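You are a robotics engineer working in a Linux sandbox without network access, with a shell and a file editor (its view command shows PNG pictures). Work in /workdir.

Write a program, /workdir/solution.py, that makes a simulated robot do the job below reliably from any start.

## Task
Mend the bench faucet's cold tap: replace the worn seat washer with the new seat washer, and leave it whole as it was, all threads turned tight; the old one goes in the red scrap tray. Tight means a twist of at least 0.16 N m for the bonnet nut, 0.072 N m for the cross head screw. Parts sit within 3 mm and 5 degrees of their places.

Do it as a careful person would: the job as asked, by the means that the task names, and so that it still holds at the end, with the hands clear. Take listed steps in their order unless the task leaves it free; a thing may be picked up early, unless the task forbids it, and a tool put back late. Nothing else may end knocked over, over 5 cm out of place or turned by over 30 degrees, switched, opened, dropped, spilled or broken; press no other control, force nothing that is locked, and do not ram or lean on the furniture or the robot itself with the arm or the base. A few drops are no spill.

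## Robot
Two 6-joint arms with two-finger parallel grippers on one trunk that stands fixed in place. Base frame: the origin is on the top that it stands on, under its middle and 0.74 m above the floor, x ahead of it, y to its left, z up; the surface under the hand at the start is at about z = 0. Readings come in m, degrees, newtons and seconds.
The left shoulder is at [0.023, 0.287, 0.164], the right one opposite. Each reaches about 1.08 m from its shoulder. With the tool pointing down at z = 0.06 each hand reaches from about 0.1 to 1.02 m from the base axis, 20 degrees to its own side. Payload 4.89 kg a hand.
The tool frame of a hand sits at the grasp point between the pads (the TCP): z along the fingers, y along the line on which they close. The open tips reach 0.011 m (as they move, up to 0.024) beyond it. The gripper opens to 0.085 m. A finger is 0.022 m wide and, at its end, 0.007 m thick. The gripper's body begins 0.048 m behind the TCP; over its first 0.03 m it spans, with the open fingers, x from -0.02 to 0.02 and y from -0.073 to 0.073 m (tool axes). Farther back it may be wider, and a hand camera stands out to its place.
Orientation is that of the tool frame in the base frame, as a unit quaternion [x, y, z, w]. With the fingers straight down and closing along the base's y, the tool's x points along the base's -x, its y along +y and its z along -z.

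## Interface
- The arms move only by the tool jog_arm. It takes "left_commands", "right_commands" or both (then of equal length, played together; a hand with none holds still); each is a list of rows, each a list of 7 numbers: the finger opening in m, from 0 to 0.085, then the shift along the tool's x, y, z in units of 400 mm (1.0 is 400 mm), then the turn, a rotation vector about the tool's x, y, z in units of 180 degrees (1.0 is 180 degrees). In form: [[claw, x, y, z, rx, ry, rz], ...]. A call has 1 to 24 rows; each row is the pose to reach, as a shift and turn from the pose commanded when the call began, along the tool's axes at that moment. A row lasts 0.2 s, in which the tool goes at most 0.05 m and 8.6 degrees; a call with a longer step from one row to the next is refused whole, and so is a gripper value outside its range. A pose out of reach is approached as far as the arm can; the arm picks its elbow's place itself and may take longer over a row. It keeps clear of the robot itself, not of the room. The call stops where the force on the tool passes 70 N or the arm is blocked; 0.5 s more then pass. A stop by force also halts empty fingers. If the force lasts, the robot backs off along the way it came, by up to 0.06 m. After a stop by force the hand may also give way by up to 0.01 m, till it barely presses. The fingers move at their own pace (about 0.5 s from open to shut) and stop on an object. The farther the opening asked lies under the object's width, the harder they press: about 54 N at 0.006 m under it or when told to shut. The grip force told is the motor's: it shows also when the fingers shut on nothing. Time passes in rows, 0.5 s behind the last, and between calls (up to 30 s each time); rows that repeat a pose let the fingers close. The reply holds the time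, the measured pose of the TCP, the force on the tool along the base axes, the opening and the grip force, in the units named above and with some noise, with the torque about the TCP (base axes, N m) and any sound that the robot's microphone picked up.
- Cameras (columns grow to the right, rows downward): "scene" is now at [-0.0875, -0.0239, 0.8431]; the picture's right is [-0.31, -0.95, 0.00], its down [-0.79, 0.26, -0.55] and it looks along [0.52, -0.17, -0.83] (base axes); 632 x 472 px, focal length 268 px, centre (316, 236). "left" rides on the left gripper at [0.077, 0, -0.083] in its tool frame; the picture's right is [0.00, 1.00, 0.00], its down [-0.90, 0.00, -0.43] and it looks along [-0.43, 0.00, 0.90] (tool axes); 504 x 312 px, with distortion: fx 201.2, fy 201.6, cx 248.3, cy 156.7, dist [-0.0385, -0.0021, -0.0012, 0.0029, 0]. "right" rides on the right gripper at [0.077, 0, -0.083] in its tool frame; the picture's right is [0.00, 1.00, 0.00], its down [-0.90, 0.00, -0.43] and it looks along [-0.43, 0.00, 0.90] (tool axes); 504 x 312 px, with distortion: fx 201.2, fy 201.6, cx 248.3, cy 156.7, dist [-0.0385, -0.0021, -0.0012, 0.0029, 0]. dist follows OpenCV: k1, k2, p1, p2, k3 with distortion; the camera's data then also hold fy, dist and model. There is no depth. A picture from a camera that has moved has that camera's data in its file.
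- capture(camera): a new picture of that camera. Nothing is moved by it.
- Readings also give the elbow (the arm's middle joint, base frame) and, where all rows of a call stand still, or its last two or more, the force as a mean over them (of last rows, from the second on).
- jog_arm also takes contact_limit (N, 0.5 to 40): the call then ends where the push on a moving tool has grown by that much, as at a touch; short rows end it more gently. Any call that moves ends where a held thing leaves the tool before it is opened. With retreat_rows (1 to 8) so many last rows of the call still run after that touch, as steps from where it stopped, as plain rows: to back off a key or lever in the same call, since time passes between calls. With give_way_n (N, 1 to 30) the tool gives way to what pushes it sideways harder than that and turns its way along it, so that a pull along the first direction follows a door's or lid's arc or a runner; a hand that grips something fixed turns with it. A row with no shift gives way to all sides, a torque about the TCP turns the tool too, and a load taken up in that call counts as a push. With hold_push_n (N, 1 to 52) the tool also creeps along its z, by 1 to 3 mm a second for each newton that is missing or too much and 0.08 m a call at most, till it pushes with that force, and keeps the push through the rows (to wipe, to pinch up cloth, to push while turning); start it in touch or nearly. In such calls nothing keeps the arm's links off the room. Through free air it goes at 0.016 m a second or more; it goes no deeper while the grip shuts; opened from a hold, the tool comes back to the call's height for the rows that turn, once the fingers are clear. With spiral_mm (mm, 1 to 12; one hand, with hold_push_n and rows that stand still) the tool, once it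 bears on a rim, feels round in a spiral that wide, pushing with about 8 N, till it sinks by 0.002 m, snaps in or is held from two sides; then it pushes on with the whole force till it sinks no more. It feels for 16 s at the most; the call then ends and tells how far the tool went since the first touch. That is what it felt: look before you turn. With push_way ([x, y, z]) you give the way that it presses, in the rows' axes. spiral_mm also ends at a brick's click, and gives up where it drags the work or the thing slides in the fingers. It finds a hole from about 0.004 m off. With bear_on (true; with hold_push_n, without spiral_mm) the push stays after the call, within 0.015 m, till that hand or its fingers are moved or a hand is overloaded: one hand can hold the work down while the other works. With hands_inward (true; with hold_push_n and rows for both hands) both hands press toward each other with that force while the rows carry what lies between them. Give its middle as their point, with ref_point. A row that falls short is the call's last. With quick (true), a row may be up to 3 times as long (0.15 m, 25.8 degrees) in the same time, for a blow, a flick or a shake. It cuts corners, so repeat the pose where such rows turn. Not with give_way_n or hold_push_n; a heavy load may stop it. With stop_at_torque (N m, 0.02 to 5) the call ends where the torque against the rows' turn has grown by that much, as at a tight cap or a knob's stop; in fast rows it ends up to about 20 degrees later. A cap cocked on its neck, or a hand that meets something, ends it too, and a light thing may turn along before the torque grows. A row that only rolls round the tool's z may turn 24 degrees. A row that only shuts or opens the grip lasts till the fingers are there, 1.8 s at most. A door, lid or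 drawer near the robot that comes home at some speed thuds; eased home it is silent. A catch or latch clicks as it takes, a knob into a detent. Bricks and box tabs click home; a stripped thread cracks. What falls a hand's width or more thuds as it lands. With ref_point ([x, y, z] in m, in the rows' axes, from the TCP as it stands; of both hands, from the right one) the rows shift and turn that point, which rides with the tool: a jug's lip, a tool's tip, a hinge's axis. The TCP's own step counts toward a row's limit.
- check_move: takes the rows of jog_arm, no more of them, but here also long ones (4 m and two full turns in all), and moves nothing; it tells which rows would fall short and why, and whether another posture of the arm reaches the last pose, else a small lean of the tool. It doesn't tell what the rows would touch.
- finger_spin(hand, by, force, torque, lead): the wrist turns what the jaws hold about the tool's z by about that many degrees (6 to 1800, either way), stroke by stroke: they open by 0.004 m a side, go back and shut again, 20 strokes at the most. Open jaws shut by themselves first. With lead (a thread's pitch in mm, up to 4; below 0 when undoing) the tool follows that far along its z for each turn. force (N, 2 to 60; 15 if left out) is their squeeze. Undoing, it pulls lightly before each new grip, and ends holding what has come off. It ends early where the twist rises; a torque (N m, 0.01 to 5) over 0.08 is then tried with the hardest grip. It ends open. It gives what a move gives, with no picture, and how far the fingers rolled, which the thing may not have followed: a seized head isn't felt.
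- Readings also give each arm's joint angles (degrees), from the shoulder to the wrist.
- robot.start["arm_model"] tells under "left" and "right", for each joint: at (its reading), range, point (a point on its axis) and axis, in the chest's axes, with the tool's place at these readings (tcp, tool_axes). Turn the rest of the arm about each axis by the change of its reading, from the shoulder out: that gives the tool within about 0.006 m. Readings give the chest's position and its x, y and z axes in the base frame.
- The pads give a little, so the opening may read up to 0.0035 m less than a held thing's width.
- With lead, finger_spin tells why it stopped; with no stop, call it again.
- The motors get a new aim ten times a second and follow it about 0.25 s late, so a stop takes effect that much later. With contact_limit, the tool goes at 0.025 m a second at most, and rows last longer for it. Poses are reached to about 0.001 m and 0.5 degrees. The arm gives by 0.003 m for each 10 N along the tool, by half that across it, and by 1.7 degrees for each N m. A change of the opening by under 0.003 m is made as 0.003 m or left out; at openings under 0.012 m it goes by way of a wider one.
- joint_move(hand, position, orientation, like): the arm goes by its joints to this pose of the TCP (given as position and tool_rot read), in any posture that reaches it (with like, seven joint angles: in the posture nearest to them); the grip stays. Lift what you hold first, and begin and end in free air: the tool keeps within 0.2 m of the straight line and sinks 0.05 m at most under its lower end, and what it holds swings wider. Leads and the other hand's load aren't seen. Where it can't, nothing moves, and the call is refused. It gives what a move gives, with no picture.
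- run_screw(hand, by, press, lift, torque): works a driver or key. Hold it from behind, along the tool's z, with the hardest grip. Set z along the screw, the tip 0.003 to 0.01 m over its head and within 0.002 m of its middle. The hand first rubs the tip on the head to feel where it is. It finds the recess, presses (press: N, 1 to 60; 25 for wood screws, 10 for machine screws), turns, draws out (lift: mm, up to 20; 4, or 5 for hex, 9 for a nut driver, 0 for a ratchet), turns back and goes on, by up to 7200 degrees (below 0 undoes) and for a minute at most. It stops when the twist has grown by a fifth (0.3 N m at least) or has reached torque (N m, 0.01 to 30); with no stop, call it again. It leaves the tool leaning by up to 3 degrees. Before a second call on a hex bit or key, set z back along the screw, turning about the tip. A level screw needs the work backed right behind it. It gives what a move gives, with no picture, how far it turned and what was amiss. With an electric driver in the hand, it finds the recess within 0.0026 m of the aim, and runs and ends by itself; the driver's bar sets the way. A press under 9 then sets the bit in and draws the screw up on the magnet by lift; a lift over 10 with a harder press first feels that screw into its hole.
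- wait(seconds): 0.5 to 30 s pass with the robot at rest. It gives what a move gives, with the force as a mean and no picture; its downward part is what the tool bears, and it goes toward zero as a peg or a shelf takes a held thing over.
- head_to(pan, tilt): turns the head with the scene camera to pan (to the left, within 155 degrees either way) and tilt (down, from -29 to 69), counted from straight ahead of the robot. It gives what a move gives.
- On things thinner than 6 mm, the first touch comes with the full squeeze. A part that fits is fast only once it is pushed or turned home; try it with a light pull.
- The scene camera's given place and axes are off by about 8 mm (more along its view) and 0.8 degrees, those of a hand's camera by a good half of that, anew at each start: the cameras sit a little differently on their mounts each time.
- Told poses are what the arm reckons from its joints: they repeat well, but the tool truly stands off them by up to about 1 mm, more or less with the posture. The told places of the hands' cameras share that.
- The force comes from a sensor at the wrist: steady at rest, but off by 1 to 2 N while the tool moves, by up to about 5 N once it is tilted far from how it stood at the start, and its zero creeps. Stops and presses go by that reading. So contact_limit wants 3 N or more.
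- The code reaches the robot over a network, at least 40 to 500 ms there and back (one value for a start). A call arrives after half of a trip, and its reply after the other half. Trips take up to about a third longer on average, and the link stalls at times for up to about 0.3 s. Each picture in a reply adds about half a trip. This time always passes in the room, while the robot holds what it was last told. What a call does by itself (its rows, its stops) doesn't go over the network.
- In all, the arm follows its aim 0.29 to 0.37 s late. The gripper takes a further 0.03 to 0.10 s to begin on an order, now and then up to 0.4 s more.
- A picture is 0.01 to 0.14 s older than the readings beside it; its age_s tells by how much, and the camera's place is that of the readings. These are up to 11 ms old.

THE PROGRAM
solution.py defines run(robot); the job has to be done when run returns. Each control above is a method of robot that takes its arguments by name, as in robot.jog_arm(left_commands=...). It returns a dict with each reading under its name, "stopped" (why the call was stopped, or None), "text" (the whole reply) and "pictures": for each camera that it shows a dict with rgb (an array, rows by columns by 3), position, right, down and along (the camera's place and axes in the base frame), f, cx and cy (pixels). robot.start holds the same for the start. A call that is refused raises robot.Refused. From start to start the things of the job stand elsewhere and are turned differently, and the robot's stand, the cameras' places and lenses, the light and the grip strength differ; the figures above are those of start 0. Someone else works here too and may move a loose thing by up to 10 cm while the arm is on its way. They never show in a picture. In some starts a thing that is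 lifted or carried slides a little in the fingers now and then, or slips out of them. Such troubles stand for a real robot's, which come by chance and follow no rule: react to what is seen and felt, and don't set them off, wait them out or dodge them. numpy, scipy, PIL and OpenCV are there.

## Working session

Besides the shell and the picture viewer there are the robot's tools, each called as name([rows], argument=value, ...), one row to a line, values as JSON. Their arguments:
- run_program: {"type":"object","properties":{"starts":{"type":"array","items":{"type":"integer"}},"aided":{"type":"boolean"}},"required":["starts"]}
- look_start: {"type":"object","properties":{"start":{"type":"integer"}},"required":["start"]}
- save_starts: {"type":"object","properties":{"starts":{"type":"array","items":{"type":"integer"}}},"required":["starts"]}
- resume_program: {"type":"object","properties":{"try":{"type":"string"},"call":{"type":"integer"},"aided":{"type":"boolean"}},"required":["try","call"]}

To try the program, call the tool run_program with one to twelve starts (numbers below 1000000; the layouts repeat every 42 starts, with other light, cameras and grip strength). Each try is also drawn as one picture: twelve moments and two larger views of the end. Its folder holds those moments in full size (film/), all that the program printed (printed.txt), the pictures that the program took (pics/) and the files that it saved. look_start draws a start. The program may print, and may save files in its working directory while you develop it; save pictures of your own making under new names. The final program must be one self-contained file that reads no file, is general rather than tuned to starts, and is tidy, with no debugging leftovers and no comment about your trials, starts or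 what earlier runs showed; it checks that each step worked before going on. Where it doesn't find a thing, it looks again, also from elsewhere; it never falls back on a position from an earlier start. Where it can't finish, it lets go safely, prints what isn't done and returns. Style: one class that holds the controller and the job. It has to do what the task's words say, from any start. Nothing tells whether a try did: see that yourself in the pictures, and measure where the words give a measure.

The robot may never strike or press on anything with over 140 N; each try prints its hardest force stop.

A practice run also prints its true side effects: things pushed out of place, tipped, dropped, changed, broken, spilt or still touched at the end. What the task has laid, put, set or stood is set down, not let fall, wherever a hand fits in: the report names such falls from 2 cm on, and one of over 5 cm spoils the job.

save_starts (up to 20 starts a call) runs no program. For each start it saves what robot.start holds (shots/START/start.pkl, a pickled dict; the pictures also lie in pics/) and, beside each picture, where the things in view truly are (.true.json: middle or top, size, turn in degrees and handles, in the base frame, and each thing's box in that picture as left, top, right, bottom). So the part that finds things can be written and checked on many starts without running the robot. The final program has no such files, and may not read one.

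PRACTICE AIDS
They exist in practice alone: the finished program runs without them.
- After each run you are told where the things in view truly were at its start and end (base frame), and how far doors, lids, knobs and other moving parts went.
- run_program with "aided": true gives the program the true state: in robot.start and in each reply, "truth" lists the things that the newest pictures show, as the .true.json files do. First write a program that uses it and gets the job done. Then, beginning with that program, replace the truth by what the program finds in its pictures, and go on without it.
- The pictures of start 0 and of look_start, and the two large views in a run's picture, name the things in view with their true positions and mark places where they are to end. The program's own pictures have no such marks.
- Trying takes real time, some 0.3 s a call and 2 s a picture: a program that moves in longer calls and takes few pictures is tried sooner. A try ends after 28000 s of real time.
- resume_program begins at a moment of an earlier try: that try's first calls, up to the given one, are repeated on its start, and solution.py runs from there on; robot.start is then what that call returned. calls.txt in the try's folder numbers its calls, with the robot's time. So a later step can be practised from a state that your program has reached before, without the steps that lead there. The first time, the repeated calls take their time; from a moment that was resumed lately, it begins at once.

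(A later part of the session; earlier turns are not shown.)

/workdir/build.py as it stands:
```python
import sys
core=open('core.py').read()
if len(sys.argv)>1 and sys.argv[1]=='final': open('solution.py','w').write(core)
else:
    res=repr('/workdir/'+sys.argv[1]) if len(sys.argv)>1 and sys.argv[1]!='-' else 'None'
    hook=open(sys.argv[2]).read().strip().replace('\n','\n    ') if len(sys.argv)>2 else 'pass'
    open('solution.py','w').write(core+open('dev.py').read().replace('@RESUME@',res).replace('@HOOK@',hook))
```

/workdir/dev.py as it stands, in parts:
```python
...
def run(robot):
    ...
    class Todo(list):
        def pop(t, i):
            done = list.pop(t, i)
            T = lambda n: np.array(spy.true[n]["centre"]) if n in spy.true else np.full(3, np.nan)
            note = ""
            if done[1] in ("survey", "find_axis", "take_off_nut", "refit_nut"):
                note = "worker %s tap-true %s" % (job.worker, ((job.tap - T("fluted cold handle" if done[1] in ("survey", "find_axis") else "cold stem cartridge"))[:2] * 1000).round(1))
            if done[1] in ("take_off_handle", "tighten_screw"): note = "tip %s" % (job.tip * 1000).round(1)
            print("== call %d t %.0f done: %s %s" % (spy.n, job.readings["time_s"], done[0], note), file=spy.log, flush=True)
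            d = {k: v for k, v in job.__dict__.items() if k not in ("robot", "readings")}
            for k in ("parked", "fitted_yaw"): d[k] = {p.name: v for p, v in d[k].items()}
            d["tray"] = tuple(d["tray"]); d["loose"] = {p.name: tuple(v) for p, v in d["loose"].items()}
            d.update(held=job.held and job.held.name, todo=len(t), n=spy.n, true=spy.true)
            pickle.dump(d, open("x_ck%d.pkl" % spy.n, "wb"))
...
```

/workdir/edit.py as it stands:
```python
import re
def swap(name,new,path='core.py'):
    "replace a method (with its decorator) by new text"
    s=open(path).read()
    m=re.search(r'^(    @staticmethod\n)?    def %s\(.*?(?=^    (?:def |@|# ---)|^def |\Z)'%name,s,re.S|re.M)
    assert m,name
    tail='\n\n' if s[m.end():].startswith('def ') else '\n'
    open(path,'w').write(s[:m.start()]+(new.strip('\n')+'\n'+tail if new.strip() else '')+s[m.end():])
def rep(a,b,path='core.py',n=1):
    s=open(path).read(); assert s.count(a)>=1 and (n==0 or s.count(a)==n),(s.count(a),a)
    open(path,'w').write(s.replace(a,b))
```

run_program(starts=[0,7,11,15,21,27,29,30,32,35,43,47], aided=true)

```text
start 0: the program crashed; ended at 32 s after 24 calls; force stops 0; side effects: none; picture: runs/038_start0/film.png
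truly, at the start (base frame, m): bench faucet middle [0.255, 0.044, 0.077], turned -82.0 degrees; fluted cold handle middle [0.291, -0.002, 0.116], turned -82.0 degrees; blue button cap middle [0.291, -0.002, 0.144], turned -82.0 degrees; scrap top [0.316, -0.243, 0.004], turned -65.0 degrees; faucet leaflet middle [0.616, -0.011, 0.133], turned -86.0 degrees; short cross screwdriver middle [0.389, 0.34, 0.086], turned -87.0 degrees; red scrap tray middle [0.316, -0.243, 0.011], turned -65.0 degrees; faucet parts board middle [0.327, 0.357, 0.03], turned -87.0 degrees
truly, at the end (base frame, m): bench faucet middle [0.255, 0.044, 0.077], turned -82.0 degrees; new seat washer middle [0.196, 0.218, 0.007], turned 3.0 degrees; fluted cold handle middle [0.291, -0.002, 0.116], turned -82.0 degrees; blue button cap middle [0.291, -0.002, 0.144], turned -82.0 degrees; scrap top [0.316, -0.243, 0.004], turned -65.0 degrees; red scrap tray middle [0.316, -0.243, 0.011], turned -65.0 degrees; faucet leaflet middle [0.616, -0.011, 0.133], turned -86.0 degrees; short cross screwdriver middle [0.389, 0.34, 0.086], turned -87.0 degrees; faucet parts board middle [0.327, 0.357, 0.03], turned -87.0 degrees
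Traceback (most recent call last):
  File "solution.py", line 1290, in run
    job.work()
    ~~~~~~~~^^
  File "solution.py", line 1184, in work
    self.todo.pop(0)
    ~~~~~~~~~~~~~^^^
  File "solution.py", line 1277, in pop
    pickle.dump(d, open("x_ck%d.pkl" % spy.n, "wb"))
    ~~~~~~~~~~~^^^^^^^^^^^^^^^^^^^^^^^^^^^^^^^^^^^^^
AttributeError: Can't get local object 'run.<locals>.note.<locals>.g'

start 7: the program crashed; ended at 30 s after 21 calls; force stops 0; side effects: none; picture: runs/038_start7/film.png
truly, at the start (base frame, m): bench faucet middle [0.289, -0.122, 0.077], turned -63.0 degrees; new seat washer middle [0.218, 0.09, 0.015], turned 100.0 degrees; fluted cold handle middle [0.338, -0.154, 0.116], turned -63.0 degrees; blue button cap middle [0.338, -0.154, 0.144], turned -63.0 degrees; scrap top [0.339, -0.388, 0.004], turned -73.0 degrees; red shop towel middle [0.323, -0.674, 0.018], its own corners [[0.279, -0.665, 0.001], [0.243, -0.732, 0.015], [0.362, -0.822, 0.003], [0.341, -0.547, 0.001]], 33% lying open; red scrap tray middle [0.339, -0.388, 0.011], turned -73.0 degrees; faucet leaflet middle [0.61, -0.012, 0.133], turned -85.0 degrees; short cross screwdriver middle [0.358, 0.215, 0.086], turned -81.0 degrees
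truly, at the end (base frame, m): bench faucet middle [0.289, -0.122, 0.077], turned -63.0 degrees; new seat washer middle [0.218, 0.09, 0.015], turned 100.0 degrees; fluted cold handle middle [0.338, -0.154, 0.116], turned -63.0 degrees; blue button cap middle [0.338, -0.154, 0.144], turned -63.0 degrees; scrap top [0.339, -0.388, 0.004], turned -73.0 degrees; red scrap tray middle [0.339, -0.388, 0.011], turned -73.0 degrees; faucet leaflet middle [0.61, -0.012, 0.133], turned -85.0 degrees; short cross screwdriver middle [0.358, 0.215, 0.086], turned -81.0 degrees; faucet parts board middle [0.294, 0.224, 0.03], turned -81.0 degrees
Traceback (most recent call last):
  File "solution.py", line 1290, in run
    job.work()
    ~~~~~~~~^^
  File "solution.py", line 1184, in work
    self.todo.pop(0)
    ~~~~~~~~~~~~~^^^
  File "solution.py", line 1277, in pop
    pickle.dump(d, open("x_ck%d.pkl" % spy.n, "wb"))
    ~~~~~~~~~~~^^^^^^^^^^^^^^^^^^^^^^^^^^^^^^^^^^^^^
AttributeError: Can't get local object 'run.<locals>.note.<locals>.g'

start 11: the program crashed; ended at 40 s after 27 calls; force stops 0; side effects: none; picture: runs/038_start11/film.png
truly, at the start (base frame, m): bench faucet middle [0.205, -0.166, 0.077], turned -78.0 degrees; fluted cold handle middle [0.244, -0.21, 0.116], turned -78.0 degrees; blue button cap middle [0.244, -0.21, 0.144], turned -78.0 degrees; scrap top [0.244, -0.456, 0.004], turned -108.0 degrees; faucet leaflet middle [0.515, -0.215, 0.133], turned -90.0 degrees; short cross screwdriver middle [0.324, 0.135, 0.086], turned -90.0 degrees; red scrap tray middle [0.244, -0.456, 0.011], turned -108.0 degrees; red shop towel middle [0.223, -0.724, 0.018], its own corners [[0.179, -0.715, 0.001], [0.144, -0.782, 0.015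], [0.262, -0.872, 0.003], [0.241, -0.597, 0.001]], 33% lying open
truly, at the end (base frame, m): bench faucet middle [0.205, -0.166, 0.077], turned -78.0 degrees; new seat washer middle [0.086, 0.131, 0.006], turned 158.0 degrees; fluted cold handle middle [0.244, -0.21, 0.116], turned -78.0 degrees; blue button cap middle [0.244, -0.21, 0.144], turned -78.0 degrees; scrap top [0.244, -0.456, 0.004], turned -108.0 degrees; faucet leaflet middle [0.515, -0.215, 0.133], turned -90.0 degrees; red scrap tray middle [0.244, -0.456, 0.011], turned -108.0 degrees; short cross screwdriver middle [0.324, 0.135, 0.086], turned -90.0 degrees; faucet parts board middle [0.263, 0.154, 0.03], turned -90.0 degrees
Traceback (most recent call last):
  File "solution.py", line 1290, in run
    job.work()
    ~~~~~~~~^^
  File "solution.py", line 1184, in work
    self.todo.pop(0)
    ~~~~~~~~~~~~~^^^
  File "solution.py", line 1277, in pop
    pickle.dump(d, open("x_ck%d.pkl" % spy.n, "wb"))
    ~~~~~~~~~~~^^^^^^^^^^^^^^^^^^^^^^^^^^^^^^^^^^^^^
AttributeError: Can't get local object 'run.<locals>.note.<locals>.g'

start 15: the program crashed; ended at 32 s after 24 calls; force stops 0; side effects: none; picture: runs/038_start15/film.png
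truly, at the start (base frame, m): bench faucet middle [0.2, -0.015, 0.077], turned -83.0 degrees; fluted cold handle middle [0.235, -0.062, 0.116], turned -83.0 degrees; blue button cap middle [0.235, -0.062, 0.144], turned -83.0 degrees; scrap top [0.245, -0.288, 0.004], turned -114.0 degrees; faucet leaflet middle [0.581, -0.002, 0.133], turned -90.0 degrees; short cross screwdriver middle [0.361, 0.291, 0.086], turned -90.0 degrees; red shop towel middle [0.273, -0.574, 0.018], its own corners [[0.229, -0.565, 0.001], [0.193, -0.632, 0.015], [0.312, -0.722, 0.003], [0.291, -0.447, 0.001]], 33% lying open
truly, at the end (base frame, m): bench faucet middle [0.2, -0.015, 0.077], turned -83.0 degrees; new seat washer middle [0.139, 0.242, 0.006], turned -107.0 degrees; fluted cold handle middle [0.235, -0.062, 0.116], turned -83.0 degrees; blue button cap middle [0.235, -0.062, 0.144], turned -83.0 degrees; scrap top [0.245, -0.288, 0.004], turned -114.0 degrees; red scrap tray middle [0.245, -0.288, 0.011], turned -114.0 degrees; faucet leaflet middle [0.581, -0.002, 0.133], turned -90.0 degrees; short cross screwdriver middle [0.361, 0.291, 0.086], turned -90.0 degrees; red shop towel middle [0.273, -0.574, 0.018], its own corners [[0.229, -0.565, 0.001], [0.193, -0.632, 0.015], [0.312, -0.722, 0.003], [0.291, -0.447, 0.001]], 33% lying open; faucet parts board middle [0.3, 0.31, 0.03], turned -90.0 degrees
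Traceback (most recent call last):
  File "solution.py", line 1290, in run
    job.work()
    ~~~~~~~~^^
  File "solution.py", line 1184, in work
    self.todo.pop(0)
    ~~~~~~~~~~~~~^^^
  File "solution.py", line 1277, in pop
    pickle.dump(d, open("x_ck%d.pkl" % spy.n, "wb"))
    ~~~~~~~~~~~^^^^^^^^^^^^^^^^^^^^^^^^^^^^^^^^^^^^^
AttributeError: Can't get local object 'run.<locals>.note.<locals>.g'

start 21: the program crashed; ended at 40 s after 29 calls; force stops 0; side effects: none; picture: runs/038_start21/film.png
truly, at the start (base frame, m): bench faucet middle [0.26, 0.196, 0.077], turned -52.0 degrees; new seat washer middle [0.188, 0.442, 0.015], turned 172.0 degrees; fluted cold handle middle [0.314, 0.174, 0.116], turned -52.0 degrees; blue button cap middle [0.314, 0.174, 0.144], turned -52.0 degrees; scrap top [0.253, -0.083, 0.004], turned -120.0 degrees; faucet leaflet middle [0.576, 0.221, 0.133], turned -91.0 degrees; short cross screwdriver middle [0.363, 0.529, 0.086], turned -94.0 degrees; red scrap tray middle [0.253, -0.083, 0.011], turned -120.0 degrees
truly, at the end (base frame, m): bench faucet middle [0.26, 0.196, 0.077], turned -52.0 degrees; new seat washer middle [0.188, 0.442, 0.015], turned 172.0 degrees; fluted cold handle middle [0.314, 0.174, 0.116], turned -52.0 degrees; blue button cap middle [0.314, 0.174, 0.144], turned -52.0 degrees; scrap top [0.253, -0.083, 0.004], turned -120.0 degrees; faucet leaflet middle [0.576, 0.221, 0.133], turned -91.0 degrees; red scrap tray middle [0.253, -0.083, 0.011], turned -120.0 degrees; short cross screwdriver middle [0.363, 0.529, 0.086], turned -94.0 degrees; faucet parts board middle [0.304, 0.553, 0.03], turned -94.0 degrees
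Traceback (most recent call last):
  File "solution.py", line 1290, in run
    job.work()
    ~~~~~~~~^^
  File "solution.py", line 1184, in work
    self.todo.pop(0)
    ~~~~~~~~~~~~~^^^
  File "solution.py", line 1277, in pop
    pickle.dump(d, open("x_ck%d.pkl" % spy.n, "wb"))
    ~~~~~~~~~~~^^^^^^^^^^^^^^^^^^^^^^^^^^^^^^^^^^^^^
AttributeError: Can't get local object 'run.<locals>.note.<locals>.g'

start 27: the program crashed; ended at 33 s after 24 calls; force stops 0; side effects: none; picture: runs/038_start27/film.png
truly, at the start (base frame, m): bench faucet middle [0.243, -0.137, 0.077], turned -104.0 degrees; fluted cold handle middle [0.259, -0.193, 0.116], turned -104.0 degrees; blue button cap middle [0.259, -0.193, 0.144], turned -104.0 degrees; scrap top [0.299, -0.386, 0.004], turned -63.0 degrees; faucet leaflet middle [0.578, -0.2, 0.133], turned -89.0 degrees; short cross screwdriver middle [0.366, 0.13, 0.086], turned -89.0 degrees; red shop towel middle [0.273, -0.674, 0.018], its own corners [[0.229, -0.665, 0.001], [0.193, -0.732, 0.015], [0.312, -0.822, 0.003], [0.291, -0.547, 0.001]], 33% lying open; faucet parts board middle [0.304, 0.148, 0.03], turned -89.0 degrees; red scrap tray middle [0.299, -0.386, 0.011], turned -63.0 degrees
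truly, at the end (base frame, m): bench faucet middle [0.243, -0.137, 0.077], turned -104.0 degrees; new seat washer middle [0.164, 0.088, 0.015], turned -88.0 degrees; fluted cold handle middle [0.259, -0.193, 0.116], turned -104.0 degrees; blue button cap middle [0.259, -0.193, 0.144], turned -104.0 degrees; scrap top [0.299, -0.386, 0.004], turned -63.0 degrees; red scrap tray middle [0.299, -0.386, 0.011], turned -63.0 degrees; faucet leaflet middle [0.578, -0.2, 0.133], turned -89.0 degrees; short cross screwdriver middle [0.366, 0.13, 0.086], turned -89.0 degrees; faucet parts board middle [0.304, 0.148, 0.03], turned -89.0 degrees
Traceback (most recent call last):
  File "solution.py", line 1290, in run
    job.work()
    ~~~~~~~~^^
  File "solution.py", line 1184, in work
    self.todo.pop(0)
    ~~~~~~~~~~~~~^^^
  File "solution.py", line 1277, in pop
    pickle.dump(d, open("x_ck%d.pkl" % spy.n, "wb"))
    ~~~~~~~~~~~^^^^^^^^^^^^^^^^^^^^^^^^^^^^^^^^^^^^^
AttributeError: Can't get local object 'run.<locals>.note.<locals>.g'

start 29: the program crashed; ended at 40 s after 21 calls; force stops 0; side effects: none; picture: runs/038_start29/film.png
truly, at the start (base frame, m): bench faucet middle [0.242, -0.075, 0.077], turned -64.0 degrees; fluted cold handle middle [0.291, -0.108, 0.116], turned -64.0 degrees; blue button cap middle [0.291, -0.108, 0.144], turned -64.0 degrees; scrap top [0.336, -0.357, 0.004], turned -74.0 degrees; faucet leaflet middle [0.614, -0.058, 0.133], turned -94.0 degrees; red shop towel middle [0.323, -0.624, 0.018], its own corners [[0.279, -0.615, 0.001], [0.243, -0.682, 0.015], [0.362, -0.772, 0.003], [0.341, -0.497, 0.001]], 33% lying open; short cross screwdriver middle [0.422, 0.288, 0.086], turned -91.0 degrees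; red scrap tray middle [0.336, -0.357, 0.011], turned -74.0 degrees
truly, at the end (base frame, m): bench faucet middle [0.242, -0.075, 0.077], turned -64.0 degrees; new seat washer middle [0.199, 0.305, 0.007], turned 88.0 degrees; fluted cold handle middle [0.291, -0.108, 0.116], turned -64.0 degrees; blue button cap middle [0.291, -0.108, 0.144], turned -64.0 degrees; scrap top [0.336, -0.357, 0.004], turned -74.0 degrees; red scrap tray middle [0.336, -0.357, 0.011], turned -74.0 degrees; faucet leaflet middle [0.614, -0.058, 0.133], turned -94.0 degrees; red shop towel middle [0.323, -0.624, 0.018], its own corners [[0.279, -0.615, 0.001], [0.243, -0.682, 0.015], [0.362, -0.772, 0.003], [0.341, -0.497, 0.001]], 33% lying open; short cross screwdriver middle [0.422, 0.288, 0.086], turned -91.0 degrees
Traceback (most recent call last):
  File "solution.py", line 1290, in run
    job.work()
    ~~~~~~~~^^
  File "solution.py", line 1184, in work
    self.todo.pop(0)
    ~~~~~~~~~~~~~^^^
  File "solution.py", line 1277, in pop
    pickle.dump(d, open("x_ck%d.pkl" % spy.n, "wb"))
    ~~~~~~~~~~~^^^^^^^^^^^^^^^^^^^^^^^^^^^^^^^^^^^^^
AttributeError: Can't get local object 'run.<locals>.note.<locals>.g'

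start 30: the program crashed; ended at 31 s after 21 calls; force stops 0; side effects: none; picture: runs/038_start30/film.png
truly, at the start (base frame, m): bench faucet middle [0.31, -0.191, 0.077], turned -91.0 degrees; fluted cold handle middle [0.339, -0.242, 0.116], turned -91.0 degrees; blue button cap middle [0.339, -0.242, 0.144], turned -91.0 degrees; scrap top [0.3, -0.419, 0.004], turned -106.0 degrees; short cross screwdriver middle [0.32, 0.122, 0.086], turned -88.0 degrees; faucet leaflet middle [0.573, -0.146, 0.133], turned -87.0 degrees
truly, at the end (base frame, m): bench faucet middle [0.31, -0.191, 0.077], turned -91.0 degrees; new seat washer middle [0.153, 0.06, 0.015], turned 43.0 degrees; fluted cold handle middle [0.339, -0.242, 0.116], turned -91.0 degrees; blue button cap middle [0.339, -0.242, 0.144], turned -91.0 degrees; scrap top [0.3, -0.419, 0.004], turned -106.0 degrees; faucet leaflet middle [0.573, -0.146, 0.133], turned -87.0 degrees; red scrap tray middle [0.3, -0.419, 0.011], turned -106.0 degrees; short cross screwdriver middle [0.32, 0.122, 0.086], turned -88.0 degrees; faucet parts board middle [0.258, 0.139, 0.03], turned -88.0 degrees
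Traceback (most recent call last):
  File "solution.py", line 1290, in run
    job.work()
    ~~~~~~~~^^
  File "solution.py", line 1184, in work
    self.todo.pop(0)
    ~~~~~~~~~~~~~^^^
  File "solution.py", line 1277, in pop
    pickle.dump(d, open("x_ck%d.pkl" % spy.n, "wb"))
    ~~~~~~~~~~~^^^^^^^^^^^^^^^^^^^^^^^^^^^^^^^^^^^^^
AttributeError: Can't get local object 'run.<locals>.note.<locals>.g'

start 32: the program crashed; ended at 33 s after 24 calls; force stops 0; side effects: none; picture: runs/038_start32/film.png
truly, at the start (base frame, m): bench faucet middle [0.278, 0.15, 0.077], turned -79.0 degrees; fluted cold handle middle [0.316, 0.106, 0.116], turned -79.0 degrees; blue button cap middle [0.316, 0.106, 0.144], turned -79.0 degrees; scrap top [0.323, -0.18, 0.004], turned -103.0 degrees; short cross screwdriver middle [0.395, 0.47, 0.086], turned -99.0 degrees; faucet leaflet middle [0.625, 0.14, 0.133], turned -90.0 degrees; red scrap tray middle [0.323, -0.18, 0.011], turned -103.0 degrees
truly, at the end (base frame, m): bench faucet middle [0.278, 0.15, 0.077], turned -79.0 degrees; new seat washer middle [0.253, 0.511, 0.015], turned 131.0 degrees; fluted cold handle middle [0.316, 0.106, 0.116], turned -79.0 degrees; blue button cap middle [0.316, 0.106, 0.144], turned -79.0 degrees; scrap top [0.323, -0.18, 0.004], turned -103.0 degrees; faucet leaflet middle [0.625, 0.14, 0.133], turned -90.0 degrees; red scrap tray middle [0.323, -0.18, 0.011], turned -103.0 degrees; short cross screwdriver middle [0.395, 0.47, 0.086], turned -99.0 degrees; faucet parts board middle [0.338, 0.499, 0.03], turned -99.0 degrees
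Traceback (most recent call last):
  File "solution.py", line 1290, in run
    job.work()
    ~~~~~~~~^^
  File "solution.py", line 1184, in work
    self.todo.pop(0)
    ~~~~~~~~~~~~~^^^
  File "solution.py", line 1277, in pop
    pickle.dump(d, open("x_ck%d.pkl" % spy.n, "wb"))
    ~~~~~~~~~~~^^^^^^^^^^^^^^^^^^^^^^^^^^^^^^^^^^^^^
AttributeError: Can't get local object 'run.<locals>.note.<locals>.g'

start 35: the program crashed; ended at 39 s after 24 calls; force stops 0; side effects: none; picture: runs/038_start35/film.png
truly, at the start (base frame, m): bench faucet middle [0.265, 0.13, 0.077], turned -65.0 degrees; fluted cold handle middle [0.313, 0.096, 0.116], turned -65.0 degrees; blue button cap middle [0.313, 0.096, 0.144], turned -65.0 degrees; scrap top [0.303, -0.165, 0.004], turned -76.0 degrees; short cross screwdriver middle [0.419, 0.478, 0.086], turned -95.0 degrees; faucet leaflet middle [0.625, 0.14, 0.133], turned -90.0 degrees; faucet parts board middle [0.359, 0.503, 0.03], turned -95.0 degrees
truly, at the end (base frame, m): bench faucet middle [0.265, 0.13, 0.077], turned -65.0 degrees; new seat washer middle [0.174, 0.411, 0.006], turned -152.0 degrees; fluted cold handle middle [0.313, 0.096, 0.116], turned -65.0 degrees; blue button cap middle [0.313, 0.096, 0.144], turned -65.0 degrees; scrap top [0.303, -0.165, 0.004], turned -76.0 degrees; red scrap tray middle [0.303, -0.165, 0.011], turned -76.0 degrees; faucet leaflet middle [0.625, 0.14, 0.133], turned -90.0 degrees; short cross screwdriver middle [0.419, 0.478, 0.086], turned -95.0 degrees
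Traceback (most recent call last):
  File "solution.py", line 1290, in run
    job.work()
    ~~~~~~~~^^
  File "solution.py", line 1184, in work
    self.todo.pop(0)
    ~~~~~~~~~~~~~^^^
  File "solution.py", line 1277, in pop
    pickle.dump(d, open("x_ck%d.pkl" % spy.n, "wb"))
    ~~~~~~~~~~~^^^^^^^^^^^^^^^^^^^^^^^^^^^^^^^^^^^^^
AttributeError: Can't get local object 'run.<locals>.note.<locals>.g'

start 43: the program crashed; ended at 33 s after 21 calls; force stops 0; side effects: none; picture: runs/038_start43/film.png
truly, at the start (base frame, m): bench faucet middle [0.37, -0.067, 0.077], turned -77.0 degrees; fluted cold handle middle [0.409, -0.11, 0.116], turned -77.0 degrees; blue button cap middle [0.409, -0.11, 0.144], turned -77.0 degrees; scrap top [0.302, -0.315, 0.004], turned -117.0 degrees; faucet leaflet middle [0.617, -0.075, 0.133], turned -90.0 degrees; short cross screwdriver middle [0.4, 0.221, 0.086], turned -86.0 degrees; red shop towel middle [0.323, -0.624, 0.018], its own corners [[0.279, -0.615, 0.001], [0.243, -0.682, 0.015], [0.362, -0.772, 0.003], [0.341, -0.497, 0.001]], 33% lying open; red scrap tray middle [0.302, -0.315, 0.011], turned -117.0 degrees
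truly, at the end (base frame, m): bench faucet middle [0.37, -0.067, 0.077], turned -77.0 degrees; new seat washer middle [0.237, 0.138, 0.015], turned -81.0 degrees; fluted cold handle middle [0.409, -0.11, 0.116], turned -77.0 degrees; blue button cap middle [0.409, -0.11, 0.144], turned -77.0 degrees; scrap top [0.302, -0.315, 0.004], turned -117.0 degrees; faucet leaflet middle [0.617, -0.075, 0.133], turned -90.0 degrees; red scrap tray middle [0.302, -0.315, 0.011], turned -117.0 degrees; short cross screwdriver middle [0.4, 0.221, 0.086], turned -86.0 degrees; faucet parts board middle [0.337, 0.235, 0.03], turned -86.0 degrees
Traceback (most recent call last):
  File "solution.py", line 1290, in run
    job.work()
    ~~~~~~~~^^
  File "solution.py", line 1184, in work
    self.todo.pop(0)
    ~~~~~~~~~~~~~^^^
  File "solution.py", line 1277, in pop
    pickle.dump(d, open("x_ck%d.pkl" % spy.n, "wb"))
    ~~~~~~~~~~~^^^^^^^^^^^^^^^^^^^^^^^^^^^^^^^^^^^^^
AttributeError: Can't get local object 'run.<locals>.note.<locals>.g'

start 47: the program crashed; ended at 27 s after 21 calls; force stops 0; side effects: none; picture: runs/038_start47/film.png
truly, at the start (base frame, m): bench faucet middle [0.306, 0.067, 0.077], turned -137.0 degrees; fluted cold handle middle [0.289, 0.011, 0.116], turned -137.0 degrees; blue button cap middle [0.289, 0.011, 0.144], turned -137.0 degrees; scrap top [0.34, -0.205, 0.004], turned -120.0 degrees; short cross screwdriver middle [0.445, 0.379, 0.086], turned -98.0 degrees; faucet leaflet middle [0.614, -0.009, 0.133], turned -92.0 degrees; red scrap tray middle [0.34, -0.205, 0.011], turned -120.0 degrees
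truly, at the end (base frame, m): bench faucet middle [0.306, 0.067, 0.077], turned -137.0 degrees; fluted cold handle middle [0.289, 0.011, 0.116], turned -137.0 degrees; blue button cap middle [0.289, 0.011, 0.144], turned -137.0 degrees; scrap top [0.34, -0.205, 0.004], turned -120.0 degrees; red scrap tray middle [0.34, -0.205, 0.011], turned -120.0 degrees; faucet leaflet middle [0.614, -0.009, 0.133], turned -92.0 degrees; short cross screwdriver middle [0.445, 0.379, 0.086], turned -98.0 degrees; red shop towel middle [0.323, -0.524, 0.018], its own corners [[0.279, -0.515, 0.001], [0.243, -0.582, 0.015], [0.361, -0.673, 0.003], [0.341, -0.397, 0.001]], 33% lying open
Traceback (most recent call last):
  File "solution.py", line 1290, in run
    job.work()
    ~~~~~~~~^^
  File "solution.py", line 1184, in work
    self.todo.pop(0)
    ~~~~~~~~~~~~~^^^
  File "solution.py", line 1277, in pop
    pickle.dump(d, open("x_ck%d.pkl" % spy.n, "wb"))
    ~~~~~~~~~~~^^^^^^^^^^^^^^^^^^^^^^^^^^^^^^^^^^^^^
AttributeError: Can't get local object 'run.<locals>.note.<locals>.g'
```

```bash
cd /workdir && python - <<'E'
from edit import *
rep('if k not in ("robot", "readings")}','if k not in ("robot", "readings") and not callable(v)}','dev.py')
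E
python build.py
```

```text
(no output)
```

run_program(starts=[15,32], aided=true)

```text
start 15: the program ran to its end; ended at 216 s after 151 calls; force stops 0; side effects: none; picture: runs/039_start15/film.png
truly, at the start (base frame, m): bench faucet middle [0.2, -0.015, 0.077], turned -83.0 degrees; fluted cold handle middle [0.235, -0.062, 0.116], turned -83.0 degrees; blue button cap middle [0.235, -0.062, 0.144], turned -83.0 degrees; scrap top [0.245, -0.288, 0.004], turned -114.0 degrees; faucet leaflet middle [0.581, -0.002, 0.133], turned -90.0 degrees; short cross screwdriver middle [0.361, 0.291, 0.086], turned -90.0 degrees; red shop towel middle [0.273, -0.574, 0.018], its own corners [[0.229, -0.565, 0.001], [0.193, -0.632, 0.015], [0.312, -0.722, 0.003], [0.291, -0.447, 0.001]], 33% lying open
truly, at the end (base frame, m): bench faucet middle [0.2, -0.015, 0.077], turned -83.0 degrees; new seat washer middle [0.37, -0.031, 0.006], turned -110.0 degrees; fluted cold handle middle [0.235, -0.062, 0.116], turned -83.0 degrees; blue button cap middle [0.12, -0.16, 0.007], turned -83.0 degrees; scrap top [0.245, -0.288, 0.004], turned -114.0 degrees; short cross screwdriver middle [0.362, 0.292, 0.086], turned -90.0 degrees; faucet parts board middle [0.3, 0.31, 0.03], turned -90.0 degrees; faucet leaflet middle [0.581, -0.002, 0.133], turned -90.0 degrees; red shop towel middle [0.273, -0.574, 0.018], its own corners [[0.229, -0.565, 0.001], [0.193, -0.632, 0.015], [0.312, -0.722, 0.003], [0.291, -0.447, 0.001]], 33% lying open
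Stopped: the left arm has no clear way. Not done: undo the screw and take off the handle; take off the bonnet nut; pull the cartridge; put the worn washer in the scrap tray; fit the new washer; fit the cartridge; fit and tighten the bonnet nut; fit the handle; tighten the screw; fit the cap; clear the hand.

start 32: the program ran to its end; ended at 205 s after 134 calls; force stops 0; side effects: none; picture: runs/039_start32/film.png
truly, at the start (base frame, m): bench faucet middle [0.278, 0.15, 0.077], turned -79.0 degrees; fluted cold handle middle [0.316, 0.106, 0.116], turned -79.0 degrees; blue button cap middle [0.316, 0.106, 0.144], turned -79.0 degrees; scrap top [0.323, -0.18, 0.004], turned -103.0 degrees; short cross screwdriver middle [0.395, 0.47, 0.086], turned -99.0 degrees; faucet leaflet middle [0.625, 0.14, 0.133], turned -90.0 degrees; red scrap tray middle [0.323, -0.18, 0.011], turned -103.0 degrees
truly, at the end (base frame, m): bench faucet middle [0.278, 0.15, 0.077], turned -79.0 degrees; fluted cold handle middle [0.316, 0.106, 0.116], turned -79.0 degrees; blue button cap middle [0.45, 0.13, 0.007], turned -79.0 degrees; scrap top [0.323, -0.18, 0.004], turned -103.0 degrees; short cross screwdriver middle [0.396, 0.47, 0.086], turned -99.0 degrees; faucet parts board middle [0.338, 0.498, 0.03], turned -99.0 degrees; faucet leaflet middle [0.625, 0.14, 0.133], turned -90.0 degrees
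Stopped: the left arm has no clear way. Not done: undo the screw and take off the handle; take off the bonnet nut; pull the cartridge; put the worn washer in the scrap tray; fit the new washer; fit the cartridge; fit and tighten the bonnet nut; fit the handle; tighten the screw; fit the cap; clear the hand.
```

```bash
cd /workdir && cut -c1-150 runs/039_start15/x_log.txt | grep -v "move<settle\|capture" | tail -75; tail -22 runs/039_start32/x_log.txt | cut -c1-150
```

```text
 58   72.7 l   370.2   -30.3  210.0 -170.0   0.0 F  -0.5   0.1   0.1 Tz -0.02 g 85.1  0N move<travel<grip_loose<take_loose<lay_washer_ready  
 59   74.4 l   370.0   -30.3   86.2 -170.0   0.0 F  -0.3  -0.1   0.4 Tz  0.02 g 85.1  0N move<travel<grip_loose<take_loose<lay_washer_ready  
   ~find_part new washer [ 0.3686 -0.0305  0.    ] n=0 err 2.1 true [0.367, -0.029, 0.006] tilt 0
 62   76.8 l   370.0   -30.2   86.3 -170.0   0.1 F  -0.3   0.0   0.4 Tz  0.02 g 29.5  0N set_fingers<open_for<grip_loose<take_loose<lay_washer_ready  
 64   80.0 l   368.0   -30.6   25.9 -170.0   0.1 F  -0.2  -0.1   0.2 Tz  0.02 g 29.5  0N feel<grip_loose<take_loose<lay_washer_ready  
 65   81.8 l   368.0   -30.6   25.8 -170.0   0.0 F  -0.4  -0.2   0.3 Tz  0.02 g 12.1 23N set_fingers<close_on<grip_loose<take_loose<lay_washer_ready  
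 66   83.5 l   368.1   -30.4   55.9 -170.0   0.1 F  -0.1  -0.3   0.0 Tz  0.00 g 12.1 22N move<shift_loose<take_loose<lay_washer_ready  
   ~held 66 new seat washer [-1.1 -0.6 19.9] tilt 0 
 68   85.4 l   369.0   -30.6   51.6 -170.0   0.0 F  -0.6  -0.4   0.3 Tz  0.02 g 12.1 23N move<travel<set_down<shift_loose<take_loose<lay_washer_ready 
 69   87.8 l   369.3   -29.5   25.7 -170.0   0.0 F  -0.4  -0.2   0.8 Tz  0.03 g 12.1 23N feel<set_down<shift_loose<take_loose<lay_washer_ready  STOP
 70   89.5 l   369.2   -29.5   25.6 -170.0   0.0 F  -0.4  -0.2   0.4 Tz  0.03 g 28.8  0N set_fingers<open_for<set_down<shift_loose<take_loose<lay_was 
 71   91.2 l   369.2   -29.5   75.9 -170.0   0.0 F  -0.1  -0.1   0.1 Tz -0.01 g 28.8  0N move<set_down<shift_loose<take_loose<lay_washer_ready  
 73   92.6 l   369.8   -30.0   85.7 -170.0   0.0 F  -0.1  -0.2   0.6 Tz -0.01 g 85.1  0N move<travel<grip_loose<take_loose<lay_washer_ready  
   ~find_part new washer [ 0.3698 -0.0305  0.    ] n=0 err 2.3 true [0.368, -0.029, 0.006] tilt 0
 76   95.0 l   369.7   -30.0   85.8 -170.0   0.0 F   0.0  -0.4   0.5 Tz -0.01 g 29.2  0N set_fingers<open_for<grip_loose<take_loose<lay_washer_ready  
 78   98.3 l   370.2   -30.8   25.9 -170.0   0.0 F  -0.2   0.1   0.4 Tz  0.01 g 29.2  0N feel<grip_loose<take_loose<lay_washer_ready  
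 79  100.0 l   370.2   -30.8   25.8 -170.0   0.0 F  -0.1   0.0   0.5 Tz  0.01 g 12.1 23N set_fingers<close_on<grip_loose<take_loose<lay_washer_ready  
 80  101.7 l   370.2   -30.8   25.7 -170.0   0.0 F  -0.2  -0.1   0.6 Tz  0.01 g 38.9  0N set_fingers<open_for<take_loose<lay_washer_ready  
 81  103.7 l   370.1   -30.7   25.6  -79.8  -0.1 F  -0.1  -0.3   0.2 Tz  0.01 g 38.9  0N roll<turn_to<take_loose<lay_washer_ready  
 83  106.5 l   370.2   -30.6   27.6  -79.9  -0.1 F  -0.2   0.0   0.0 Tz  0.01 g 12.1 24N set_fingers<close_on<take_loose<lay_washer_ready  
 84  108.2 l   370.2   -30.6   27.6  -79.9  -0.1 F  -0.3   0.0   0.2 Tz  0.02 g 38.9  0N set_fingers<open_for<take_loose<lay_washer_ready  
 85  110.2 l   370.2   -30.6   27.5 -170.0  -0.1 F  -0.3  -0.2   0.2 Tz  0.01 g 38.9  0N roll<turn_to<take_loose<lay_washer_ready  
 87  113.2 l   370.5   -31.5   27.5 -170.0  -0.1 F  -0.2  -0.6   0.1 Tz  0.00 g 11.5 26N set_fingers<close_on<take_loose<lay_washer_ready  
 88  115.0 l   370.5   -31.5   27.5 -170.0  -0.1 F  -0.4  -0.5   0.1 Tz  0.00 g 28.8  0N set_fingers<open_for<lay_washer_ready  
 89  116.9 l   370.2   -31.3   78.2 -170.0  -0.1 F  -0.4  -0.3   0.1 Tz  0.00 g 28.8  0N move<rise<lay_washer_ready  
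== call 89 t 117 done: lay the new washer ready 
 91  118.7 l   369.8   -30.9  209.3 -170.0  -0.1 F  -0.5  -0.5  -0.3 Tz  0.01 g 28.8  0N move<travel<hover_over_tap<grip_at_tap<find_axis  
 92  122.6 l   234.5   -64.0  209.0  -52.6   0.1 F  -0.3  -0.6   0.0 Tz  0.00 g 28.8  0N move<travel<hover_over_tap<grip_at_tap<find_axis  
 93  124.6 l   234.5   -64.0  209.0  -52.7   0.1 F  -0.1  -0.6   0.1 Tz  0.00 g 54.7  0N set_fingers<open_for<grip_at_tap<find_axis  
 95  129.2 l   234.3   -64.4  131.0  -52.7   0.1 F  -0.3  -0.3   0.5 Tz  0.02 g 54.7  0N feel<grip_at_tap<find_axis  
 97  132.3 l   235.5   -63.5  131.4  -52.6  -0.2 F   3.3   4.3   0.8 Tz  0.01 g 39.6 46N set_fingers<close_on<grip_at_tap<find_axis  
 98  134.4 l   235.5   -63.5  131.4  -52.6  -0.2 F  -0.6  -0.3   0.4 Tz  0.02 g 54.7  0N set_fingers<open_for<find_axis  
 99  136.3 l   234.2   -64.1  190.8  -52.6   0.0 F  -0.4  -0.9  -0.1 Tz -0.01 g 54.7  0N move<rise<find_axis  
100  138.1 l   234.2   -64.2  190.6 -112.7  -0.1 F  -0.3  -0.3  -0.1 Tz -0.01 g 54.7  0N roll<turn_to<travel<hover_over_tap<grip_at_tap<find_axis  
101  139.2 l   235.3   -63.4  209.2 -112.7   0.0 F  -0.5  -0.5  -0.5 Tz  0.00 g 54.7  0N move<travel<hover_over_tap<grip_at_tap<find_axis  
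102  140.8 l   235.3   -63.4  209.2 -112.7  -0.1 F  -0.6  -0.1  -0.3 Tz  0.01 g 54.7  0N set_fingers<open_for<grip_at_tap<find_axis  
104  145.4 l   235.4   -64.1  131.1 -112.7  -0.3 F  -0.7  -0.1   0.9 Tz  0.01 g 54.7  0N feel<grip_at_tap<find_axis  
106  148.3 l   234.4   -63.4  131.0 -112.7   0.1 F  -3.9  -0.9   1.2 Tz  0.02 g 39.6 46N set_fingers<close_on<grip_at_tap<find_axis  
107  150.0 l   235.4   -63.6  131.2 -112.7   0.1 F  -0.6  -0.3   0.7 Tz  0.00 g 54.7  0N set_fingers<open_for<find_axis  
108  152.0 l   235.3   -63.6  191.0 -112.7   0.1 F  -0.9  -0.5  -0.1 Tz  0.01 g 54.7  0N move<rise<find_axis  
== call 108 t 152 done: find the cold tap's axis worker left tap-true [-0.2 -0.7]
109  153.5 l   235.4   -63.5  190.9  -83.0   0.0 F  -0.4  -0.1  -0.1 Tz  0.00 g 54.7  0N roll<turn_to<travel<hover_over_tap<grip_at_tap<take_off  
110  154.6 l   235.5   -62.9  209.6  -83.0   0.0 F   0.1  -0.4  -0.1 Tz -0.01 g 54.7  0N move<travel<hover_over_tap<grip_at_tap<take_off  
111  156.3 l   235.5   -63.0  209.6  -83.0   0.0 F  -0.1  -0.1   0.1 Tz -0.01 g 36.7  0N set_fingers<open_for<grip_at_tap<take_off  
113  159.4 l   235.0   -62.8  166.2  -82.6  -0.0 F  -0.3   0.2   0.6 Tz  0.02 g 36.7  0N feel<grip_at_tap<take_off  
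115  162.2 l   235.0   -62.8  166.5  -82.6  -0.0 F  -0.5   0.0   0.8 Tz  0.01 g 22.0 36N set_fingers<close_on<grip_at_tap<take_off  
116  165.4 l   234.9   -62.7  176.8  -82.6  -0.0 F  -0.4  -0.5   0.1 Tz  0.00 g 22.0 35N pull_free<take_off  
   ~held 116 blue button cap [ 0.7  0.1 22.8] tilt 0 
117  166.7 l   235.0   -62.7  183.8  -82.6  -0.0 F  -0.4  -0.5  -0.2 Tz  0.01 g 22.0 35N feel<pull_free<take_off  
120  168.0 l   235.0   -62.5  214.1  -82.6  -0.0 F  -0.6  -0.2  -0.2 Tz  0.01 g 22.0 36N move<travel<set_down<park<take_off  
121  169.8 l   119.8  -160.2  214.0  -82.6  -0.0 F   0.0  -0.4  -0.1 Tz  0.01 g 22.0 35N move<travel<set_down<park<take_off  
122  171.7 l   119.9  -159.2   53.8  -82.6  -0.0 F  -0.2  -0.6   0.6 Tz  0.02 g 22.0 36N move<travel<set_down<park<take_off  
123  174.1 l   120.2  -160.8   29.7  -82.6  -0.0 F  -0.5  -0.7   0.7 Tz  0.02 g 22.0 36N feel<set_down<park<take_off  STOP
124  175.8 l   120.1  -160.7   29.6  -82.6  -0.0 F  -0.4  -0.6   0.1 Tz  0.02 g 37.6  0N set_fingers<open_for<set_down<park<take_off  
125  177.5 l   119.9  -160.5   79.4  -82.6  -0.0 F  -0.3  -0.4  -0.2 Tz -0.01 g 37.6  0N move<set_down<park<take_off  
== call 125 t 178 done: take off the cap 
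127  179.4 l   119.7  -160.1  209.6  -82.6  -0.0 F  -0.4  -0.5  -0.2 Tz -0.01 g 85.1  0N move<travel<locate_driver<take_driver<take_off_handle  
128  182.9 l   352.9   291.8  219.4  -60.2  -0.1 F  -0.7  -0.7   0.3 Tz  0.02 g 85.1  0N move<travel<locate_driver<take_driver<take_off_handle  
130  185.0 l   353.0   291.8  219.3   30.1   0.0 F  -0.4  -0.8   0.5 Tz  0.01 g 85.1  0N roll<turn_to<travel<locate_driver<take_driver<take_off_handl 
131  186.1 l   353.0   291.8  219.3   30.1   0.0 F  -0.4  -0.9   0.4 Tz  0.00 g 85.1  0N move<travel<locate_driver<take_driver<take_off_handle  
133  188.2 l   353.2   291.9  220.0   30.1   0.0 F  -0.9  -0.3   0.4 Tz  0.00 g 41.9  0N set_fingers<open_for<take_driver<take_off_handle  
136  194.8 l   362.8   290.7  123.9   30.1   0.0 F  -1.1  -0.4   0.6 Tz  0.01 g 41.9  0N feel<take_driver<take_off_handle  
137  196.5 l   362.8   290.6  124.0   30.1   0.1 F  -1.2  -0.7   0.6 Tz  0.01 g 25.9 46N set_fingers<close_on<take_driver<take_off_handle  
138  200.0 l   363.0   290.3  174.1   30.1   0.0 F  -0.5  -0.8  -0.5 Tz  0.00 g 25.9 45N feel<take_driver<take_off_handle  
   ~held 138 short cross screwdriver [ 1.9  0.8 38.1] tilt 1 
139  201.4 l   362.7   290.4  234.2   30.1   0.0 F  -0.7  -0.6  -0.7 Tz  0.00 g 25.9 46N move<take_driver<take_off_handle  
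141 check: short reaches<route<travel<screw_strokes<take_off_handle
142 check: short reaches<route<travel<screw_strokes<take_off_handle
143 check: short reaches<route<travel<screw_strokes<take_off_handle
144  202.9 l   363.6   289.2  235.8   30.1   0.0 F  -0.8  -0.7  -0.6 Tz  0.00 g 25.9 46N move<travel<return_driver<let_go_safely  
147  208.4 l   363.2   290.1  123.9   30.1   0.0 F  -1.1  -0.2   0.9 Tz  0.02 g 25.9 46N feel<touch_down<return_driver<let_go_safely  STOP
148  210.1 l   363.1   290.1  123.8   30.1   0.0 F  -0.7  -0.1   0.3 Tz  0.02 g 41.6  0N set_fingers<open_for<return_driver<let_go_safely  
149  212.0 l   362.9   290.3  193.7   30.1   0.0 F  -0.7  -0.3  -0.2 Tz  0.00 g 41.6  0N move<rise<return_driver<let_go_safely  
150  213.7 l   362.9   290.3  193.7   30.1   0.0 F  -0.6  -0.6  -0.2 Tz  0.00 g 53.6  0N set_fingers<let_go_safely  
151  215.7 l   363.4   290.0  209.9   30.1   0.0 F  -0.9  -0.5  -0.2 Tz  0.00 g 53.6  0N feel<let_go_safely  
114  174.1 l   396.2   470.4  190.6   20.4  -0.0 F  -0.7   0.1   0.8 Tz  0.01 g 41.9  0N move<settle<take_driver<take_off_handle  
115  175.3 l   396.2   470.4  190.6   21.0  -0.0 F  -1.1  -0.1   0.6 Tz  0.01 g 41.9  0N move<settle<take_driver<take_off_handle  
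116  176.5 l   396.2   470.4  190.6   21.0  -0.0 F  -0.9  -0.2   0.6 Tz  0.01 g 41.9  0N move<settle<take_driver<take_off_handle  
117  177.7 l   396.1   470.4  189.1   20.4  -0.0 F  -1.1   0.4   0.3 Tz  0.01 g 41.9  0N move<settle<take_driver<take_off_handle  
118  182.1 l   395.8   470.2  124.2   20.4  -0.0 F  -0.4  -0.6   0.1 Tz  0.02 g 41.9  0N feel<take_driver<take_off_handle  
119  183.9 l   395.8   470.2  124.4   20.4  -0.0 F  -0.8  -0.5   0.8 Tz  0.01 g 25.9 45N set_fingers<close_on<take_driver<take_off_handle  
120  187.5 l   395.5   470.0  174.1   20.4  -0.0 F  -0.5  -0.2  -0.9 Tz -0.01 g 25.9 45N feel<take_driver<take_off_handle  
   ~held 120 short cross screwdriver [ 0.5  0.1 38.1] tilt 1 
121  188.9 l   395.5   469.9  234.1   20.4  -0.0 F  -0.6   0.2  -0.3 Tz  0.00 g 25.9 45N move<take_driver<take_off_handle  
122 capture snap<find_stand_hole<take_driver<take_off_handle
123 check: short reaches<route<travel<screw_strokes<take_off_handle
124 check: short reaches<route<travel<screw_strokes<take_off_handle
125 check: short reaches<route<travel<screw_strokes<take_off_handle
126  190.7 l   395.9   468.9  235.8   20.4  -0.0 F  -0.7   0.1  -1.0 Tz  0.01 g 25.9 44N move<travel<return_driver<let_go_safely  
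127 capture snap<find_stand_hole<return_driver<let_go_safely
128  192.3 l   396.2   469.1  180.7   20.4  -0.0 F  -0.5  -0.2   0.2 Tz  0.04 g 25.9 45N move<settle<touch_down<return_driver<let_go_safely  
129  193.5 l   396.6   468.4  179.5   20.4  -0.0 F  -0.3  -0.5   0.4 Tz  0.05 g 25.9 45N move<settle<touch_down<return_driver<let_go_safely  
130  197.5 l   396.0   469.2  124.3   20.5   0.0 F  -0.7  -0.5   1.6 Tz  0.02 g 25.9 44N feel<touch_down<return_driver<let_go_safely  STOP
131  199.3 l   396.0   469.2  124.2   20.5   0.0 F  -0.4  -0.9   0.6 Tz  0.01 g 41.6  0N set_fingers<open_for<return_driver<let_go_safely  
132  201.3 l   395.7   468.9  194.5   20.5   0.0 F  -0.4  -0.2   0.1 Tz  0.00 g 41.6  0N move<rise<return_driver<let_go_safely  
133  203.1 l   395.7   468.8  194.5   20.5  -0.1 F   0.0  -0.5  -0.5 Tz  0.01 g 53.6  0N set_fingers<let_go_safely  
134  204.9 l   395.6   468.8  209.8   20.5  -0.1 F  -0.9  -0.3   0.1 Tz  0.01 g 53.6  0N feel<let_go_safely  
```

```bash
cd /workdir && cat > hook4.py <<'E'
real = robot.check_move
class R2:
    def __getattr__(s, n): return getattr(robot, n)
    def check_move(s, **k):
        r = real(**k)
        if "short" in r["text"]: print(np.round(list(k.values())[0], 2)[:, 1:], r["text"][:700]); raise SystemExit
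        return r
spy.robot = R2()
E
python build.py runs/039_start15/x_ck125.pkl hook4.py
```

```text
(no output)
```

resume_program(try="039_start15", call=125)

```text
start 15: the program ran to its end; ended at 200 s after 15 calls; force stops 0; side effects: bf driver is still touched; picture: runs/040_start15/film.png
truly, at the start (base frame, m): bench faucet middle [0.2, -0.015, 0.077], turned -83.0 degrees; fluted cold handle middle [0.235, -0.062, 0.116], turned -83.0 degrees; blue button cap middle [0.235, -0.062, 0.144], turned -83.0 degrees; scrap top [0.245, -0.288, 0.004], turned -114.0 degrees; faucet leaflet middle [0.581, -0.002, 0.133], turned -90.0 degrees; short cross screwdriver middle [0.361, 0.291, 0.086], turned -90.0 degrees; red shop towel middle [0.273, -0.574, 0.018], its own corners [[0.229, -0.565, 0.001], [0.193, -0.632, 0.015], [0.312, -0.722, 0.003], [0.291, -0.447, 0.001]], 33% lying open
truly, at the end (base frame, m): bench faucet middle [0.2, -0.015, 0.077], turned -83.0 degrees; new seat washer middle [0.37, -0.031, 0.006], turned -110.0 degrees; fluted cold handle middle [0.235, -0.062, 0.116], turned -83.0 degrees; blue button cap middle [0.12, -0.16, 0.007], turned -83.0 degrees; scrap top [0.245, -0.288, 0.004], turned -114.0 degrees; short cross screwdriver middle [0.362, 0.29, 0.195], turned -90.0 degrees; faucet parts board middle [0.3, 0.31, 0.03], turned -90.0 degrees; faucet leaflet middle [0.581, -0.002, 0.133], turned -90.0 degrees; red shop towel middle [0.273, -0.574, 0.018], its own corners [[0.229, -0.565, 0.001], [0.193, -0.632, 0.015], [0.312, -0.722, 0.003], [0.291, -0.447, 0.001]], 33% lying open
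[[ 0.   -0.   -0.05 -0.    0.   -0.  ]
 [ 0.   -0.   -0.1  -0.    0.   -0.  ]
 [ 0.   -0.   -0.15 -0.    0.   -0.  ]
 [ 0.24 -0.2  -0.15 -0.   -0.    0.44]
 [ 0.48 -0.4  -0.15 -0.    0.    0.88]
 [ 0.73 -0.59 -0.14  0.   -0.   -0.68]
 [ 0.73 -0.59 -0.14  0.   -0.   -0.68]
 [ 0.73 -0.59 -0.14  0.   -0.   -0.68]
 [ 0.73 -0.59 -0.14  0.   -0.   -0.68]
 [ 0.73 -0.59 -0.14  0.   -0.   -0.68]
 [ 0.73 -0.59 -0.13  0.   -0.   -0.68]
 [ 0.73 -0.59 -0.12  0.   -0.   -0.68]] left hand would fall short: row 6, 7, 8, 9, 10, 11, 12 (row 6: joint 6 at its end (1 is at the shoulder); short by 0.014 m and 31.0 degrees; another posture of the arm reaches the last pose)
```

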